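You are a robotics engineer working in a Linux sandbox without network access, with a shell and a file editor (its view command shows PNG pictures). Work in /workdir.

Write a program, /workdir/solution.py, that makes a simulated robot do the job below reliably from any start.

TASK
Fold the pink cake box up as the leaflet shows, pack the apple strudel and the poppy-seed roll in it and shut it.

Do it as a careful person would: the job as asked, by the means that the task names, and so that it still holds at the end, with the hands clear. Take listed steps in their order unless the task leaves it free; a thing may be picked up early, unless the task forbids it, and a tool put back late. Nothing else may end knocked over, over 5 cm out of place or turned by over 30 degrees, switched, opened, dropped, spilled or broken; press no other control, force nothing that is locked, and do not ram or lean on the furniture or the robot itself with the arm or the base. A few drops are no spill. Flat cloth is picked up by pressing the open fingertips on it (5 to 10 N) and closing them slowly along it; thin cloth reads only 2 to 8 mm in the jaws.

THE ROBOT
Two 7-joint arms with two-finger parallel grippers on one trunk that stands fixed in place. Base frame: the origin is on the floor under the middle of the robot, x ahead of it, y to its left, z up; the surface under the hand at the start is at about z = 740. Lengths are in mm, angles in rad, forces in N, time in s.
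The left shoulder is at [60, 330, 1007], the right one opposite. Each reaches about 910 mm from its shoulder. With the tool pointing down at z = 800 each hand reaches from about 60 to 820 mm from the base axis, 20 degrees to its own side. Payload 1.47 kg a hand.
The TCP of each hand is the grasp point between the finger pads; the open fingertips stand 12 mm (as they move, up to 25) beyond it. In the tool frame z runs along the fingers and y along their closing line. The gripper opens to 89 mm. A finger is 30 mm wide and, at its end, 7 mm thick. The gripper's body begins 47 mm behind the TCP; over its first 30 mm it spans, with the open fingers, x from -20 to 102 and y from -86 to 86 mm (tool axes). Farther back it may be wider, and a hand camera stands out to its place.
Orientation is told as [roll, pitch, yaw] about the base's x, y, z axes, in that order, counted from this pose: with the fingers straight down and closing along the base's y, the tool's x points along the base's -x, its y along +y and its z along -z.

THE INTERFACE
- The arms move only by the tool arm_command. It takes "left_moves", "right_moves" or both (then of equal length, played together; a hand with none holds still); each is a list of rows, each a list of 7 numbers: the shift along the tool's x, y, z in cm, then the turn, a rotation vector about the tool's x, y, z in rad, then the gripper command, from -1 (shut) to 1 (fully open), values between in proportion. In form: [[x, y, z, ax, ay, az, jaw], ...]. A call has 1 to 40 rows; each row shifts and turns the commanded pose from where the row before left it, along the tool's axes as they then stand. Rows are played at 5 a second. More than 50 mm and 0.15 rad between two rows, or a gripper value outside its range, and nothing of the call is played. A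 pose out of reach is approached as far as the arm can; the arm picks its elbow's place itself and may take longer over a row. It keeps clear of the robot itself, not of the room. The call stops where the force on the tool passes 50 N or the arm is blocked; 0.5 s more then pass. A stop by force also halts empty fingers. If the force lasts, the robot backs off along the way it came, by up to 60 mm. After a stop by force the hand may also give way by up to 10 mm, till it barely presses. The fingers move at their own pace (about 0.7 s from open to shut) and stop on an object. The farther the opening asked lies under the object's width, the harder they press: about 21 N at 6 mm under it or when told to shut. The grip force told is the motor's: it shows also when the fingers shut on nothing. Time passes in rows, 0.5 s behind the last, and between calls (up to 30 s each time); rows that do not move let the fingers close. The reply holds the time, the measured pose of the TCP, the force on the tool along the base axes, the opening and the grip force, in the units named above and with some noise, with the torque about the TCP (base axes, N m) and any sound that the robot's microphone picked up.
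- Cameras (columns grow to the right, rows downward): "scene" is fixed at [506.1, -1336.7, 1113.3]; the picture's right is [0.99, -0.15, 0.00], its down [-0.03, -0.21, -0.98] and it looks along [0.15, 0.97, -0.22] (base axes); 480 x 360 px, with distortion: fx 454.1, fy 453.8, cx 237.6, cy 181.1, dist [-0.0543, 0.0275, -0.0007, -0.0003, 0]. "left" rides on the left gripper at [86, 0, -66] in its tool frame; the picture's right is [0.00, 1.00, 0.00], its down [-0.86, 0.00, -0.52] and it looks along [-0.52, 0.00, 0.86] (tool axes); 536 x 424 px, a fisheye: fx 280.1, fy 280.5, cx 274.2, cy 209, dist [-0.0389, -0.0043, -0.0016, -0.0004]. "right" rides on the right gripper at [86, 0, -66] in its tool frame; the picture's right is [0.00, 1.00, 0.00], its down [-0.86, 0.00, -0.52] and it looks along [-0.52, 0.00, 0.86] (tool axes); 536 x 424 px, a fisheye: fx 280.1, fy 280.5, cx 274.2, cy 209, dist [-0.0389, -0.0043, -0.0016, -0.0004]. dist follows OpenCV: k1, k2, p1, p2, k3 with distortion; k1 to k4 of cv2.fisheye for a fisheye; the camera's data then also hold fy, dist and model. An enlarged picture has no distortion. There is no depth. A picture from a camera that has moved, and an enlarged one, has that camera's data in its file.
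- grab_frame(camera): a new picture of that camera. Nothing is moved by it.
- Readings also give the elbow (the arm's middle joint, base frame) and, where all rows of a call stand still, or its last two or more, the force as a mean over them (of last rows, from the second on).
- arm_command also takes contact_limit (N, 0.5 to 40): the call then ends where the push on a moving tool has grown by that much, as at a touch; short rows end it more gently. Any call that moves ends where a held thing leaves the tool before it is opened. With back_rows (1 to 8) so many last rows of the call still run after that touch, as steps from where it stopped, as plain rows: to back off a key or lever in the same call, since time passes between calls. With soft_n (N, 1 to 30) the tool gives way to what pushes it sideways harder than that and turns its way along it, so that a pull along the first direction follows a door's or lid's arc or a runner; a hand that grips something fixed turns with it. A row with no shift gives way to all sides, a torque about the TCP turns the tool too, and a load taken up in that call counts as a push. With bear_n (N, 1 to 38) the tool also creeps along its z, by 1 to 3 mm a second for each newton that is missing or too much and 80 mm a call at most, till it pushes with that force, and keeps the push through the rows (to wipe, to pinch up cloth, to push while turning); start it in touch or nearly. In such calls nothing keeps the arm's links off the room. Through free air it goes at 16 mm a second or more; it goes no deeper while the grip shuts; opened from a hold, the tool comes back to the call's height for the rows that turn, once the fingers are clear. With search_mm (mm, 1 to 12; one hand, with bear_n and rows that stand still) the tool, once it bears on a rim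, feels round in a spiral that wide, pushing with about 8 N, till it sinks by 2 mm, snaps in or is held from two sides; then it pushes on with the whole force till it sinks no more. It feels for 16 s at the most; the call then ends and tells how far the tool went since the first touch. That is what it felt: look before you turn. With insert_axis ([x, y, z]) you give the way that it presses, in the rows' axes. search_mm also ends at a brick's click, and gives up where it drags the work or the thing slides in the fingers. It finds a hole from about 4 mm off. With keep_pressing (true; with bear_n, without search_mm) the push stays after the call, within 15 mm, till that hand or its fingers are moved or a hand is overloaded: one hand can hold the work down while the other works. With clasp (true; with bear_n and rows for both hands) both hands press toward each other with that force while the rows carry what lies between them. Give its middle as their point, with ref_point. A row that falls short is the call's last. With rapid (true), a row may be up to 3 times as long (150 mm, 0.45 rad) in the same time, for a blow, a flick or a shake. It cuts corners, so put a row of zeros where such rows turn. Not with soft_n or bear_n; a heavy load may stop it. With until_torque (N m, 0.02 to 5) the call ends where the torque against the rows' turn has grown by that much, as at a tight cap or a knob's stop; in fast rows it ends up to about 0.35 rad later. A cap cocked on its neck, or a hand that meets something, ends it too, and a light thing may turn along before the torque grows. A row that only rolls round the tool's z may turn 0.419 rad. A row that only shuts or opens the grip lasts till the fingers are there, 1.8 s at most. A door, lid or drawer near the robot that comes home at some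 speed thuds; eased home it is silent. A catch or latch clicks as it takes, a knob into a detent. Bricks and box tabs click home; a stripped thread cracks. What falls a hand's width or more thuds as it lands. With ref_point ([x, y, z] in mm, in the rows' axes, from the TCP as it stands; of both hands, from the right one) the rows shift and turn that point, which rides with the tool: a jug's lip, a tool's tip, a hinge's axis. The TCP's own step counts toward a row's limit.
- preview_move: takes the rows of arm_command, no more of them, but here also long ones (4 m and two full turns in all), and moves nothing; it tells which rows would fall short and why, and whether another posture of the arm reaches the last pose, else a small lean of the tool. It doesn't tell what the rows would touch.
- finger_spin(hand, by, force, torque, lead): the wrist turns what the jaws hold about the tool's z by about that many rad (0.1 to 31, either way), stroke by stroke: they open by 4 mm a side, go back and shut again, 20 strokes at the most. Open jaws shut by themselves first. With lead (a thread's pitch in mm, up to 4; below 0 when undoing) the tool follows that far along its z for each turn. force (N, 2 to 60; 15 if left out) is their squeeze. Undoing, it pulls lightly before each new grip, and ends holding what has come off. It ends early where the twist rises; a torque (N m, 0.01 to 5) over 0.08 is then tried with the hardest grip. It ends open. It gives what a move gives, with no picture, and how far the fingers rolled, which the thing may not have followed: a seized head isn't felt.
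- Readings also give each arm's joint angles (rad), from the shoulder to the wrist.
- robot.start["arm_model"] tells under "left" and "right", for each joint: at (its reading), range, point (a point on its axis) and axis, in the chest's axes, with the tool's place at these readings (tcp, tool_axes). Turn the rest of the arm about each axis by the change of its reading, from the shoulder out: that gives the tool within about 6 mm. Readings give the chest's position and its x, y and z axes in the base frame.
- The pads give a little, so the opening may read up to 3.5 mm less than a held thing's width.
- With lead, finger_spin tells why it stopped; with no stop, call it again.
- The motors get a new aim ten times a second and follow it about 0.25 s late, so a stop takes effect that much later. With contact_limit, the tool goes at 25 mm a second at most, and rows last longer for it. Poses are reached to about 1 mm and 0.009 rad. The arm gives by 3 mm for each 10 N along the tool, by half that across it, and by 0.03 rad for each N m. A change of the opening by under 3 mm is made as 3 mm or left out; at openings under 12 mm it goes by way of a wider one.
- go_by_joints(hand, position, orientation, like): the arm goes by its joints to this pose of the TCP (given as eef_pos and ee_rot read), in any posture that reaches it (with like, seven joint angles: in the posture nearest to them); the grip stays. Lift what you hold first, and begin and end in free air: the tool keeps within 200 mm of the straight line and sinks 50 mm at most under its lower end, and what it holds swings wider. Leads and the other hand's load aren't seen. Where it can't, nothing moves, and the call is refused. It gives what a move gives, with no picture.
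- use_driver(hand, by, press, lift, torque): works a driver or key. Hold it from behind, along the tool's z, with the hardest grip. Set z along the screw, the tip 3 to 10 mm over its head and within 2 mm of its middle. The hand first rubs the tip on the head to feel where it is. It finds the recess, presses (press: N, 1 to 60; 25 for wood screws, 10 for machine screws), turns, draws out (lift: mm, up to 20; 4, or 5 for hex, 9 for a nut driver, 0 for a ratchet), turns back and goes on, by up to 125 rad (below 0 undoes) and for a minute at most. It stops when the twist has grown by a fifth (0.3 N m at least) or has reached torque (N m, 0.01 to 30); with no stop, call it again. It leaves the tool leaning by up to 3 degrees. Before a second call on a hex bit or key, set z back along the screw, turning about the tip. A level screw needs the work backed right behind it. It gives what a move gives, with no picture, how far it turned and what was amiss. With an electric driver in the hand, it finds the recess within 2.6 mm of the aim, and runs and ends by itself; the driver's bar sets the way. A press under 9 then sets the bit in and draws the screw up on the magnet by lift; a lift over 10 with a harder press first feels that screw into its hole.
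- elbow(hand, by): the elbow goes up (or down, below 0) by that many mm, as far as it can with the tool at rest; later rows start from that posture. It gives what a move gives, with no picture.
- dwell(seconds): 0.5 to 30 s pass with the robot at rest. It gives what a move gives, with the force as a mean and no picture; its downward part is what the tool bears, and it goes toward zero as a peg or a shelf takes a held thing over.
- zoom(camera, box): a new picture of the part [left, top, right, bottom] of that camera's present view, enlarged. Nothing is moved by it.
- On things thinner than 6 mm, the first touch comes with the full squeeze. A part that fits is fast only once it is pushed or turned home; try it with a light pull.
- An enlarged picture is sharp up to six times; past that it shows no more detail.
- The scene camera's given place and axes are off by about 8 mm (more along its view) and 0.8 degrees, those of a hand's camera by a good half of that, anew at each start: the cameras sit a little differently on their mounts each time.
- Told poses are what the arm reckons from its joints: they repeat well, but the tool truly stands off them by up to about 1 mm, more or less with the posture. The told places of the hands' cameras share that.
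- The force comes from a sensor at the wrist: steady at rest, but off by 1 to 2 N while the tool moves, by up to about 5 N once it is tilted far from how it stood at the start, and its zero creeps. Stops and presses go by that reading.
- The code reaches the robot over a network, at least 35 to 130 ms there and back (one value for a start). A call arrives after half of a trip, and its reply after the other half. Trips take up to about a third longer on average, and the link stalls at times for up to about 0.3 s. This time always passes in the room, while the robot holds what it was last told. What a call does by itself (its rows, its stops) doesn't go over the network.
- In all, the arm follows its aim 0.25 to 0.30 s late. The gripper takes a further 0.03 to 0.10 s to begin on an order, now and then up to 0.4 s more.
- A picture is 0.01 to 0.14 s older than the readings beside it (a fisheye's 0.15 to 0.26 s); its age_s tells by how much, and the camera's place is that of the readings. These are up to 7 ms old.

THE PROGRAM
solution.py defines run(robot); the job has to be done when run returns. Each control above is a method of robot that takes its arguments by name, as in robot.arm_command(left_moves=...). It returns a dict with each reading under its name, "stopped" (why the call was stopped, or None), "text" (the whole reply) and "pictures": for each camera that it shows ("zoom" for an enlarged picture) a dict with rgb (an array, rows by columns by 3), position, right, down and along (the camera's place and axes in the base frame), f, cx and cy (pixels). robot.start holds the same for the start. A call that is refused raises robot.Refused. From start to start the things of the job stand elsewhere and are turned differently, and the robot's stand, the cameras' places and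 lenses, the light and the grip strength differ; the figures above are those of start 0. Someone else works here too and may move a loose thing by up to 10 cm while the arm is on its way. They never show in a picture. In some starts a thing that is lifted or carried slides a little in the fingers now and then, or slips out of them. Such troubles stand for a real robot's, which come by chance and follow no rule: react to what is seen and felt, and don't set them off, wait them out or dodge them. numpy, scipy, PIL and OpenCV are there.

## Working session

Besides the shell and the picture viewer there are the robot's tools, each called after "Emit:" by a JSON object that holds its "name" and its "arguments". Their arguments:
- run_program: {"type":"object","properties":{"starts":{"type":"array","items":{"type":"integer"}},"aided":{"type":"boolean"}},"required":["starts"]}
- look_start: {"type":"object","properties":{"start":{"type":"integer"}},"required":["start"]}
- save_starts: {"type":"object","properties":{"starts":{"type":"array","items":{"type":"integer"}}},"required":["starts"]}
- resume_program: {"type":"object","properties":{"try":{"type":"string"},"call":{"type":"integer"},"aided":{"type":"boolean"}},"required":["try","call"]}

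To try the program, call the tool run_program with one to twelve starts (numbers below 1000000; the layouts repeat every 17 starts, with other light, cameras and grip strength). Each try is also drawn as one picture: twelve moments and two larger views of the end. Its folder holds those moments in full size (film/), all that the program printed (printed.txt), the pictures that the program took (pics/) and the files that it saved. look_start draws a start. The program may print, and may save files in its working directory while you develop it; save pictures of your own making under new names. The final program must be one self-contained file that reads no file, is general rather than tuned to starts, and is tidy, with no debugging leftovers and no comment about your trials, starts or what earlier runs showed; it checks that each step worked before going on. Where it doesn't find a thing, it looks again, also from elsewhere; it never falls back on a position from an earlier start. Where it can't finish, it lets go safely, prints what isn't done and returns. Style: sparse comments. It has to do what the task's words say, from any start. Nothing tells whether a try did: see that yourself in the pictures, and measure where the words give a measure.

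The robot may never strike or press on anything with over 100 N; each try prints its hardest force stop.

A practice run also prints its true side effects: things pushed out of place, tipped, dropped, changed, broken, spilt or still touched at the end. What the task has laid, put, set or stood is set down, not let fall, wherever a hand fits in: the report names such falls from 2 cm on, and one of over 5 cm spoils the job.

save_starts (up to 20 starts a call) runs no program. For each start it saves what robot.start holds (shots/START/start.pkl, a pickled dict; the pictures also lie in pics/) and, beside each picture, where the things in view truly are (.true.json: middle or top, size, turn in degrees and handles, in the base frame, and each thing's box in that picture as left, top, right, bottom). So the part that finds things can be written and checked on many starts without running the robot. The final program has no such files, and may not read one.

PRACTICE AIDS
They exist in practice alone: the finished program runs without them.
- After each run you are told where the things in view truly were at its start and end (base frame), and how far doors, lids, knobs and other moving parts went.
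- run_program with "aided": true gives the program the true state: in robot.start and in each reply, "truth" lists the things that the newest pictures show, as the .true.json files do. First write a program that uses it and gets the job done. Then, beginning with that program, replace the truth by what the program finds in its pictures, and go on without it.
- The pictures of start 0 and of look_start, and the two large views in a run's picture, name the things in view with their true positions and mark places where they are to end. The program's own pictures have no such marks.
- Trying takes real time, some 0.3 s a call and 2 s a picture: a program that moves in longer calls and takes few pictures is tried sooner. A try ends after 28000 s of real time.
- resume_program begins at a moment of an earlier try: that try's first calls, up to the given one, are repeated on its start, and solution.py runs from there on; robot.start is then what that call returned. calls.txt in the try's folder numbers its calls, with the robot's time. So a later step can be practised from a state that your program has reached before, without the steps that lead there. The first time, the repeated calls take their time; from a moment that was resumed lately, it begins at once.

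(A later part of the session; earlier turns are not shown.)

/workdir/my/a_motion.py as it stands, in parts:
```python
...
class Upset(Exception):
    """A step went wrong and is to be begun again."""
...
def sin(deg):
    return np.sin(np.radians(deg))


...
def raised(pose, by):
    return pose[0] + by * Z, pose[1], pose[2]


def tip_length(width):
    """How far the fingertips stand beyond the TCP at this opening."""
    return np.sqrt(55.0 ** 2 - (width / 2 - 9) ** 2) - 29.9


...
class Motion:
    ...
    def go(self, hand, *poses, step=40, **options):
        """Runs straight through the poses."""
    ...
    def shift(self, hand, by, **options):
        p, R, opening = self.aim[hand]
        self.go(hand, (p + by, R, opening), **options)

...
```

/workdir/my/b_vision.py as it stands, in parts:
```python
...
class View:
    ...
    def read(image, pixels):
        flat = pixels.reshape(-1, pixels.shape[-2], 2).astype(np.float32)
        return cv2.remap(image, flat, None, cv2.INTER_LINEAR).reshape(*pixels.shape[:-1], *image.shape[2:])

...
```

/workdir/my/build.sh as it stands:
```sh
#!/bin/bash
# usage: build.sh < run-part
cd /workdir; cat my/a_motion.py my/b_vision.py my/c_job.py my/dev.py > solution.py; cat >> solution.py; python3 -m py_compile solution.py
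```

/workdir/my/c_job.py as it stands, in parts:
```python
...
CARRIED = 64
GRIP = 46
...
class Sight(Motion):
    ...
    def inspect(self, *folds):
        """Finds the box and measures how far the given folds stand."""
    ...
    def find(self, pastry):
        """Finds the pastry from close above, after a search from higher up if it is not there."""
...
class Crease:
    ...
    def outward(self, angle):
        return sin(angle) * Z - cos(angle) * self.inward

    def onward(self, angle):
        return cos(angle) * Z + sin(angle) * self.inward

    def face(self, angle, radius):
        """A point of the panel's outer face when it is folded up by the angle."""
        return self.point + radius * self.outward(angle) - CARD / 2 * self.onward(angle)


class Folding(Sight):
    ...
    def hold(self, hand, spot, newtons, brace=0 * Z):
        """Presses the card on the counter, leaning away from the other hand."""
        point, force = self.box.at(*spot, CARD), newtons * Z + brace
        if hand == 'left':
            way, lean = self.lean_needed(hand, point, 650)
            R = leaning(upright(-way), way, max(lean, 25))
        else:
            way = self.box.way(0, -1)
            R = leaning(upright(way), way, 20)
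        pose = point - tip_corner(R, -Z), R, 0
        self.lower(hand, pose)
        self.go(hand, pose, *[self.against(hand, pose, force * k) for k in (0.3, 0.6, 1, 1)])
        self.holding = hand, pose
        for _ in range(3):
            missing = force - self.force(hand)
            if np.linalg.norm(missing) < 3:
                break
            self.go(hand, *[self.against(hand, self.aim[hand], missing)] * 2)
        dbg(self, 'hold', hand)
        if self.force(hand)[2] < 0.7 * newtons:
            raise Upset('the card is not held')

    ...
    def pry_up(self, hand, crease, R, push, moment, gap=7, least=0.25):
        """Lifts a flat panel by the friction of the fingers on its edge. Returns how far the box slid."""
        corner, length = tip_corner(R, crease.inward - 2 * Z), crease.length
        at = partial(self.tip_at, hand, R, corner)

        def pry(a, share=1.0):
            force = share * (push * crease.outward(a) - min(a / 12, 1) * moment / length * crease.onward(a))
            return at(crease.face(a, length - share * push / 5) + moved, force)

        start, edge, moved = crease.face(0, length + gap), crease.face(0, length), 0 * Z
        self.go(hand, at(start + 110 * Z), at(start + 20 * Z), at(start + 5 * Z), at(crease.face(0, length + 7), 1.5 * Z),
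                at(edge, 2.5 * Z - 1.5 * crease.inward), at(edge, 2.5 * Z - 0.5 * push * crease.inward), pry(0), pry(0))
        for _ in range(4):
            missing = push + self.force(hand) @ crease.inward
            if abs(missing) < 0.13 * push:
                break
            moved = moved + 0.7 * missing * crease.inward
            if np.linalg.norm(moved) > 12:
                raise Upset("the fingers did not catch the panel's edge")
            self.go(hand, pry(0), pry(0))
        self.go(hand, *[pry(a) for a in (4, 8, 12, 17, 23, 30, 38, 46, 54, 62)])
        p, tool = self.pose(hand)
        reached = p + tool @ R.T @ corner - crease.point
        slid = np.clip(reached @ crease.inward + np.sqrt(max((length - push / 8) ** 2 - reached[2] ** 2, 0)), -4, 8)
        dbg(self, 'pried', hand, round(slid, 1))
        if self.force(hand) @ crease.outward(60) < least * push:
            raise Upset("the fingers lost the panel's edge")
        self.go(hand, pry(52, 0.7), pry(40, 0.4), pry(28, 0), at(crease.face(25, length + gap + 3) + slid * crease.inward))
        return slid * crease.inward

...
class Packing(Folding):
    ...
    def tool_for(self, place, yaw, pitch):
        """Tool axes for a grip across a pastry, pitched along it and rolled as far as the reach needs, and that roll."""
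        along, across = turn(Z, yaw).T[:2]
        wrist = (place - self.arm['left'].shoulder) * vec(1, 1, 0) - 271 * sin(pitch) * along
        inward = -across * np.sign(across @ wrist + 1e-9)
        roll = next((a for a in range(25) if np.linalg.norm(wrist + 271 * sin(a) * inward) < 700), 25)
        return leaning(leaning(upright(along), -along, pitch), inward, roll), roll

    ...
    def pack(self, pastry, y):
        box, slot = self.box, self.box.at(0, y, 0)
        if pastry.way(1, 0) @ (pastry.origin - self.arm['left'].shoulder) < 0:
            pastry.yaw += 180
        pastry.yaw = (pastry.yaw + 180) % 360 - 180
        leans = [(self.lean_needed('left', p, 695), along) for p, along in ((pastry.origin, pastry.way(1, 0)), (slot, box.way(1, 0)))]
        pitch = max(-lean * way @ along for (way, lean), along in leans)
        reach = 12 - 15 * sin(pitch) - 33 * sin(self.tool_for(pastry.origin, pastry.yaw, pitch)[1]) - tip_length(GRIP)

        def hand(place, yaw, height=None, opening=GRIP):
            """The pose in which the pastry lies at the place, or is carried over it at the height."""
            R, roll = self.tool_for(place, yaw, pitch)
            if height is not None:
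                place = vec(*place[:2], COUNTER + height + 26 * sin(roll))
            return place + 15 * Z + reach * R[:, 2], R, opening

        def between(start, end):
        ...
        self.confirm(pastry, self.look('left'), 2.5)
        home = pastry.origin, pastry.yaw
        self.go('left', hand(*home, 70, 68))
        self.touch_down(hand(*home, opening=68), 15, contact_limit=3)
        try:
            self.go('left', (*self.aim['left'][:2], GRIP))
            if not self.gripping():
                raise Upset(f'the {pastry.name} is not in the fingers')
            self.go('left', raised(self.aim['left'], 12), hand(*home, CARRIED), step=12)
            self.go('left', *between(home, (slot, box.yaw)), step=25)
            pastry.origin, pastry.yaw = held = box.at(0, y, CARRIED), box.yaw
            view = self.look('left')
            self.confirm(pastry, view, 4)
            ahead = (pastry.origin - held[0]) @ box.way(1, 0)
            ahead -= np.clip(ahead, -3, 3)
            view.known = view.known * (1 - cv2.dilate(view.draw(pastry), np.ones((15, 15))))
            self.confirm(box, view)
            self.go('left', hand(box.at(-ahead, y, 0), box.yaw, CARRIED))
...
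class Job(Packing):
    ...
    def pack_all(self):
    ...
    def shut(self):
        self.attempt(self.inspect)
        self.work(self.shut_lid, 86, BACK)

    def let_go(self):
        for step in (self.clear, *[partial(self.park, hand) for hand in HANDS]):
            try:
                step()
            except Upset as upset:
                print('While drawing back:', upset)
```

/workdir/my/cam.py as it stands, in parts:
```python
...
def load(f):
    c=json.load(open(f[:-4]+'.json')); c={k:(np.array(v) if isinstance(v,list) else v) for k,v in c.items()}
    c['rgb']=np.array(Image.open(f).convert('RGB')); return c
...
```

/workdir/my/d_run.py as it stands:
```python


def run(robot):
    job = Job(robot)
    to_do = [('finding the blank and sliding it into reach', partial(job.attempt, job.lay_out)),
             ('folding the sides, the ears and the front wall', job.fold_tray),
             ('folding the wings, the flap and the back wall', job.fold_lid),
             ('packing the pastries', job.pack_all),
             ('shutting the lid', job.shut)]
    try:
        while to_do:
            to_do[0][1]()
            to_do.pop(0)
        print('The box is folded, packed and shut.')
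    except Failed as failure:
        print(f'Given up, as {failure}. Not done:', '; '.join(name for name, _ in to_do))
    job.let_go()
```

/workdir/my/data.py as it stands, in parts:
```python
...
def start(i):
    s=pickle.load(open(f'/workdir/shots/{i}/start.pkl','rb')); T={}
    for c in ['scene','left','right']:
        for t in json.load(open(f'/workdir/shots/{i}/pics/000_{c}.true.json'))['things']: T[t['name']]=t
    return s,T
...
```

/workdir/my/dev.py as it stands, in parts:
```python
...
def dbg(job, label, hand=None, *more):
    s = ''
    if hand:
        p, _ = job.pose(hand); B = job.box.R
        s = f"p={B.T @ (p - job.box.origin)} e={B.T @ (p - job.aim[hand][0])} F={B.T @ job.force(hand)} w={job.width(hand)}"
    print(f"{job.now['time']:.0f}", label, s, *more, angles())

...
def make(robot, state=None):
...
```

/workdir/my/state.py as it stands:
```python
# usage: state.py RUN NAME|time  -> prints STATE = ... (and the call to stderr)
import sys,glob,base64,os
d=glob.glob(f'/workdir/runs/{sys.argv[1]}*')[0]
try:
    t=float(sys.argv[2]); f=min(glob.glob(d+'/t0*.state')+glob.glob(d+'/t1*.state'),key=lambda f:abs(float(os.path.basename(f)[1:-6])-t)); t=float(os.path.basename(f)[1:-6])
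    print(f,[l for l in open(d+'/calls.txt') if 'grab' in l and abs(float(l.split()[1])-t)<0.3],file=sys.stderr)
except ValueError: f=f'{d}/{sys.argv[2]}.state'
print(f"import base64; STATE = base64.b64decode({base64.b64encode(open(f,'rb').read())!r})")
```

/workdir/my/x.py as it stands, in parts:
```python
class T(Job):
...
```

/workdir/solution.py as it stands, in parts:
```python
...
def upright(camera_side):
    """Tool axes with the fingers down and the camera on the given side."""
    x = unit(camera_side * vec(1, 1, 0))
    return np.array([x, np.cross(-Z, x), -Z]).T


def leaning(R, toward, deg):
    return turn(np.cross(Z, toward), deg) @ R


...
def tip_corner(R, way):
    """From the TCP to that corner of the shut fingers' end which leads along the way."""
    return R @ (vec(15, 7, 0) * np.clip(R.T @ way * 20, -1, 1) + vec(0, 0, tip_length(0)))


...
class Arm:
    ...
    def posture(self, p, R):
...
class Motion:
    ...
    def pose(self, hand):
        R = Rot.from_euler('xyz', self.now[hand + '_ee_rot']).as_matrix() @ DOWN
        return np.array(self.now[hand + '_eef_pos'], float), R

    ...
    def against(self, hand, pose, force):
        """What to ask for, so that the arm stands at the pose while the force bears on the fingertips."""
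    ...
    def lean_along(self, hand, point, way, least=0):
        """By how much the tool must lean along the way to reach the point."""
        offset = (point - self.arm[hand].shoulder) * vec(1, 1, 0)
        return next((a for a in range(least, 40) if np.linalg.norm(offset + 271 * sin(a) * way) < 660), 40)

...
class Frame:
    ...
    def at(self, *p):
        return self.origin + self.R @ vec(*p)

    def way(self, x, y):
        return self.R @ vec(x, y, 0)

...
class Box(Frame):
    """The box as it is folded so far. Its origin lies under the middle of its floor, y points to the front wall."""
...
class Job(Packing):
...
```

```bash
cd /workdir; cat > my/cz.py <<'EOF'
import sys,pickle; sys.path.insert(0,'/workdir')
from solution import *
class Rb: pass
rb=Rb(); rb.start=pickle.load(open('shots/4/start.pkl','rb'))
job=Job(rb)
def show(name,hand,p,R,inward):
    corner=tip_corner(R,inward-2*Z); pose=(p-corner,R,0)
    job.now=dict(job.now); job.now[hand+'_joint angles']=job.arm[hand].posture(pose[0],R)
    out=[]
    for F in (-15*inward, 2.5*Z):
        q,Rq,_=job.against(hand,pose,F)
        d=q+Rq@R.T@corner-p
        out.append(np.r_[d@inward,d@np.cross(Z,inward),d[2]])
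    print(name,*out, np.round(job.now[hand+'_joint angles'],1))
for x in (515,540,565):
    box=Box(x,-200,0)
    for side in (-1,1):
        inward, back = box.way(-side, 0), box.way(0, -1)
        R = leaning(leaning(upright(back), back, 15), inward, 5 if side < 0 else 12)
        show(f'side {x} {side}','right',box.at(139.5*side,15,0),R,inward)
    inward, back = box.way(0, -1), box.way(-1, 0)
    R=leaning(leaning(upright(-back), back, job.lean_along('left', box.at(0, 55, 0), back, 19)),inward,5)
    show('front','left',box.at(0,196,0),R,inward)
    box=Box(x,-120,0)
    inward, ahead = box.way(1, 0), box.way(0, 1)
    R = leaning(leaning(upright(-ahead), ahead, job.lean_along('left', box.at(-40, -212, 0), ahead, 20)), inward, 5)
    show('near wing','left',box.at(-126,-205,0),R,inward)
    inward, back = box.way(-1, 0), box.way(0, -1)
    R = leaning(leaning(upright(back), back, 15), inward, 12)
    show('far wing','right',box.at(126,-210,0),R,inward)
    inward = box.way(0, 1)
    R = leaning(leaning(upright(box.way(1, 0)), box.way(-1, 0), 17), inward, 5)
    show('flap','right',box.at(-25,-367,0),R,inward)
EOF
python3 my/cz.py
```

```text
side 515 -1 [10.3 -1.   4.1] [-0.7 -0.  -1.3] [0.4 0.1 0.  2.7 0.6 0.5 1.4]
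side 515 1 [ 9.1 -2.8 -4.9] [ 0.8  0.1 -2. ] [0.  0.6 0.2 1.9 0.3 0.4 1.5]
front [14.1 -2.8  3.6] [-0.6 -0.5 -1.8] [ 0.9  0.5 -0.2  2.  -0.4  0.4  1.1]
near wing [16.   3.6  2.5] [-0.4  0.7 -2.4] [ 0.8  0.9  0.4  1.5  0.4  0.3 -0.9]
far wing [ 8.2 -1.6 -4.6] [ 0.8 -0.2 -1.9] [-0.2  0.6  0.2  2.   0.4  0.5  1.1]
flap [10.   0.  -1.7] [ 0.3  0.7 -1.7] [-0.4  0.3  0.1  2.5  0.1  0.  -0.4]
side 540 -1 [10.5 -1.4  4.2] [-0.7  0.  -1.3] [0.3 0.1 0.1 2.6 0.6 0.5 1.4]
side 540 1 [ 8.9 -2.8 -5. ] [ 0.9  0.1 -2.1] [0.1 0.7 0.2 1.8 0.3 0.5 1.5]
front [14.4 -3.   3.5] [-0.6 -0.6 -1.9] [ 0.8  0.6 -0.2  2.  -0.4  0.4  1. ]
near wing [15.8  4.   2.3] [-0.4  0.6 -2.3] [ 0.7  1.   0.5  1.5  0.4  0.3 -1.1]
far wing [ 8.1 -1.4 -4.8] [ 0.8 -0.1 -1.9] [-0.2  0.6  0.2  1.8  0.3  0.5  1.2]
flap [10.8 -0.3 -1.6] [ 0.3  0.8 -1.7] [-0.4  0.3  0.1  2.4  0.   0.1 -0.4]
side 565 -1 [10.5 -1.7  4.3] [-0.7  0.  -1.3] [0.2 0.2 0.1 2.5 0.5 0.5 1.4]
side 565 1 [ 8.7 -2.7 -5. ] [ 0.9  0.1 -2.2] [0.1 0.8 0.2 1.6 0.2 0.5 1.5]
front [14.7 -3.1  3.4] [-0.6 -0.6 -1.9] [ 0.8  0.6 -0.2  1.9 -0.3  0.5  0.9]
near wing [15.5  4.3  2.4] [-0.4  0.6 -2.4] [ 0.7  1.   0.4  1.4  0.5  0.3 -1.1]
far wing [ 8.  -1.3 -4.9] [ 0.8 -0.1 -2. ] [-0.2  0.7  0.2  1.7  0.3  0.6  1.2]
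flap [11.5 -0.6 -1.5] [ 0.3  0.8 -1.8] [-0.4  0.4  0.   2.3  0.   0.1 -0.4]
```

```bash
cd /workdir; cp my/c_job.py my/c_job_v3.py; python3 - <<'EOF'
import re
s=open('my/c_job.py').read()
old=s[s.index("        def pry(a, share=1.0):"):s.index("        p, tool = self.pose(hand)\n        reached")]
new='''        def pry(a, share=1.0, bearing=0.0):
            force = share * (push * crease.outward(a) - min(a / 12, 1) * moment / length * crease.onward(a))
            return at(crease.face(a, length - share * push / 5) + moved, force + bearing * Z)

        start, moved = crease.face(0, length + gap), 0 * Z
        self.go(hand, at(start + 110 * Z), at(start + 20 * Z), at(start + 5 * Z), at(crease.face(0, length + 7), 1.5 * Z),
                pry(0, 0.1, 3), pry(0, 0.5, 4), *[pry(0, 1, 4)] * 2)
        for _ in range(4):
            missing = push + self.force(hand) @ crease.inward
            dbg(self, 'catch', hand, round(missing, 1))
            if abs(missing) < 0.13 * push:
                break
            moved = moved + 0.7 * missing * crease.inward
            if np.linalg.norm(moved) > 12:
                raise Upset("the fingers did not catch the panel's edge")
            self.go(hand, *[pry(0, 1, 4)] * 2)
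        self.go(hand, *[pry(a) for a in (0, 4, 8, 12, 17, 23, 30, 38, 46, 54, 62)])
'''
s=s.replace(old,new)
s=s.replace('''        reach = 12 - 15 * sin(pitch) - 33 * sin(self.tool_for(pastry.origin, pastry.yaw, pitch)[1]) - tip_length(GRIP)
''','''        askew = self.tool_for(pastry.origin, pastry.yaw, pitch)[1]
        reach = 12 - 15 * sin(pitch) - 33 * sin(askew) - tip_length(GRIP)
''')
s=s.replace('''            self.go('left', raised(self.aim['left'], 12), hand(*home, CARRIED), step=12)
''','''            if askew > 9:
                # Fingers that lean sideways cannot lift it, but they can draw it nearer.
                across = pastry.way(0, 1)
                nearer = across * np.sign(across @ (self.arm['left'].shoulder - pastry.origin)) * min(271 * (sin(askew) - sin(3)), 80)
                self.shift('left', nearer, step=6)
                pastry.origin = pastry.origin + nearer
                dbg(self, 'drawn', 'left')
                return
            self.go('left', raised(self.aim['left'], 12), hand(*home, CARRIED), step=12)
''')
s=s.replace('''            for _ in range(3):
                self.inspect()
                self.find(pastry)''','''            for _ in range(4):
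                self.inspect()
                self.find(pastry)''')
open('my/c_job.py','w').write(s)
EOF
(python3 my/state.py 070_start6 648; cat <<'EOF'
def run(robot):
    job=make(robot,STATE); job.locked=True
    job.pack_all()
    job.shut()
    job.let_go()
EOF
) | my/build.sh
```

```text
/workdir/runs/070_start6/t00648.0.state ['339 648.2 s grab_frame\n']
```

Emit:
{"name": "resume_program", "arguments": {"try": "070_start6", "call": 339, "aided": true}}

```text
start 6: the program ran to its end; ended at 850 s after 115 calls; force stops 0; side effects: none; picture: runs/071_start6/film.png
truly, at the start (base frame, mm): pink cake box middle [588.0, -74.0, 741.0], turned -169.0 degrees; apple strudel middle [830.0, 161.0, 769.0], turned -180.0 degrees; pink cake box inside top [589.0, -76.0, 743.0], turned -169.0 degrees; poppy-seed roll middle [746.0, 161.0, 769.0], turned -180.0 degrees; pink cake box right side middle [475.0, -95.0, 741.0], turned to 0.0 degrees (shut 90.0, open 0.0); pink cake box right back ear middle [497.0, -214.0, 741.0], turned to 0.0 degrees (shut 90.0, open 0.0); pink cake box inner wall middle [556.0, 98.0, 741.0], turned to 0.0 degrees (shut 90.0, open 0.0); pink cake box right front ear middle [452.0, 25.0, 741.0], turned to -0.0 degrees (shut 90.0, open 0.0); pink cake box back wall middle [611.0, -193.0, 741.0], turned to -0.0 degrees (shut 90.0, open 0.0); pink cake box wall top middle [561.0, 71.0, 741.0], turned to -0.0 degrees (shut 90.0, open 0.0); pink cake box right lid wing middle [528.0, -329.0, 741.0], turned to 0.0 degrees (shut 90.0, open 0.0); pink cake box front wall middle [566.0, 45.0, 741.0], turned to -0.0 degrees (shut 90.0, open 0.0); pink cake box lid middle [632.0, -306.0, 741.0], turned to 0.0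 degrees (shut 90.0, open 0.0); pink cake box left side middle [702.0, -53.0, 741.0], turned to 0.0 degrees (shut 90.0, open 0.0); pink cake box left back ear middle [724.0, -171.0, 741.0], turned to 0.0 degrees (shut 90.0, open 0.0); pink cake box left front ear middle [679.0, 67.0, 741.0], turned to -0.0 degrees (shut 90.0, open 0.0)
truly, at the end (base frame, mm): pink cake box middle [513.0, -126.0, 741.0], turned -179.0 degrees; apple strudel middle [510.0, -93.0, 758.0], turned -89.0 degrees; pink cake box inside top [513.0, -128.0, 743.0], turned -179.0 degrees; poppy-seed roll middle [513.0, -169.0, 758.0], turned -89.0 degrees; pink cake box right back ear middle [450.0, -220.0, 765.0], turned to 89.4 degrees (shut 90.0, open 0.0); pink cake box back wall middle [515.0, -224.0, 766.0], turned to 87.4 degrees (shut 90.0, open 0.0)
truly, parts that move: pink cake box right side turns from 90 (shut) to 0 (open) degrees: 0 at the start, -0.1 to 157.7 on the way, 90.2 at the end; pink cake box right back ear turns from 90 (shut) to 0 (open) degrees: 0 at the start, -68.3 to 165.1 on the way, 89.4 at the end; pink cake box inner wall turns from 90 (shut) to 0 (open) degrees: 0 at the start, 0 to 109.3 on the way, 85.6 at the end; pink cake box right front ear turns from 90 (shut) to 0 (open) degrees: -0 at the start, -68.4 to 164.8 on the way, 89.6 at the end; pink cake box back wall turns from 90 (shut) to 0 (open) degrees: -0 at the start, -0.2 to 90.5 on the way, 87.4 at the end; pink cake box wall top turns from 90 (shut) to 0 (open) degrees: -0 at the start, -0 to 98 on the way, 93.5 at the end; pink cake box right lid wing turns from 90 (shut) to 0 (open) degrees: 0 at the start, 0 to 155.7 on the way, 89.8 at the end; pink cake box front wall turns from 90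 (shut) to 0 (open) degrees: -0 at the start, -0.1 to 90.8 on the way, 89.4 at the end
0.3  0.3  2.2]
692 drawn p=[240.8 283.3  51.7] e=[0.8 0.1 0.9] F=[1.  0.2 3.1] w=47.2 lidflap=79 Rlidwing=90 lid=28 Llidwing=91 Rbear=85 Rside=90 bwall=30 Lbear=86 walltop=94 Rfear=90 Lside=90 innerwall=86 fwall=89 Lfear=90 |513 -126 1
    v6 pink  share=0.98 doubt=1.1 err=[0.3 1.1 0. ] inner wall=90/86
    v7 apple share=0.86 doubt=1.4 err=[-0.3 -2.9  0. ] 0
    v7 apple share=0.47 doubt=2.0 err=[ -0.5  -6.6 -14. ] -0
    v8 apple share=0.78 doubt=1.4 err=[ 0.3 -1.6  0. ] 0
   grip 47.2 2.7 [0.3 0.6 2.2]
    v9 apple share=0.44 doubt=2.8 err=[3.2 0.3 2. ] -1
    v9 pink  share=0.92 doubt=0.9 err=[-1.5  0.4 -0.2]
  STOP stopped in row 11 (left hand): the force on the tool changed by as much as was asked; the commanded pose now lies on the row's line, as far along as the tool got
741 down p=[ 0.  32.1 34.8] e=[-0.1  0.   0.2] F=[ 0.2 -0.1 -2.2] w=46.8  |513 -126 1
    v10 pink  share=1.00 doubt=1.1 err=[0.1 1.2 0.1] inner wall=90/86
    v11 apple share=0.83 doubt=1.6 err=[2.5 1.2 0. ] -1
    v12 pink  share=0.99 doubt=1.2 err=[0.  1.2 0.1] inner wall=90/86
    v13 pink  share=1.00 doubt=0.6 err=[-2.3 -0.6 -0.2]
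788 lid up p=[  -0.4 -165.    79.9] e=[-0.4  0.7 -0.4] F=[-0.3 -1.4  0. ] w=0.0 lid=36 Rbear=87 bwall=43 |513 -126 1
792 wall up p=[  0.3 -80.   95.9] e=[0.3 0.4 1.1] F=[-0.1 -1.8  0.7] w=0.0 lid=55 Rbear=90 bwall=90 Lbear=90 |513 -126 1
793 lid down p=[  0.4 -73.2  90.5] e=[ 0.4 -0.4  0.9] F=[ 0.1 -2.   1.3] w=0.0 lid=66 |513 -126 1
798 forked p=[  0.2  87.2 123.3] e=[0.2 0.2 0.8] F=[0.  0.3 0.4] w=35.5 lid=71 |513 -126 1
802 backed p=[  -0.6 -122.7   57.1] e=[-0.6  0.5 -0. ] F=[ 0.2 -0.4  0. ] w=0.0  |513 -126 1
804 bent p=[  0.7  73.2 112.2] e=[0.7 1.  0.5] F=[1.1 2.2 0.5] w=36.0 lidflap=98 lid=76 bwall=86 |513 -126 1
806 tucked p=[ 0.2 79.9 86.7] e=[0.2 0.4 0.6] F=[-0.1  1.2  0.1] w=36.0 lidflap=102 lid=83 |513 -126 1
808 free p=[ 0.1 96.1 84.5] e=[0.1 0.4 0.5] F=[-0.3  0.1  0.1] w=35.5 lidflap=93 lid=86 bwall=90 |513 -126 1
830 pressed p=[-0.6 96.5 64.5] e=[ 0.2 -1.2  1.7] F=[-0.3 -0.1  2.8] w=36.0 lidflap=87 lid=93 |513 -126 1
832 released p=[ 0.1 94.9 85.3] e=[0.1 0.3 0. ] F=[ 0.2  0.5 -0.3] w=35.5 bwall=87 |513 -126 1
833 unbacked p=[  -0.6 -137.7   57. ] e=[-0.6  0.5 -0.1] F=[-0.  -0.4  0. ] w=0.0  |513 -126 1
    v14 pink  share=1.00 doubt=1.7 err=[ 0.2 -1.1  0.2] inner wall=90/86 flap=79/87 near back ear=81/89 far back ear=84/89
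    v15 pink  share=0.94 doubt=1.0 err=[ 0.5  0.8 -0.1] inner wall=90/86 near back ear=81/89 far back ear=84/89
```

```bash
cd /workdir; my/build.sh < my/d_run.py; cat > my/sum.sh <<'EOF'
#!/bin/bash
# short view of a run's log
for d in /workdir/runs/$1*; do echo "== $d"; grep -E "Once more|STOP|SOUND|Given up|folded, packed|While|Traceback|Error|  !|${2:-zzzz}" $d/printed.txt | grep -v "changed by as much" | cut -c1-${3:-170}; done
EOF
chmod +x my/sum.sh
```

```text
(no output)
```

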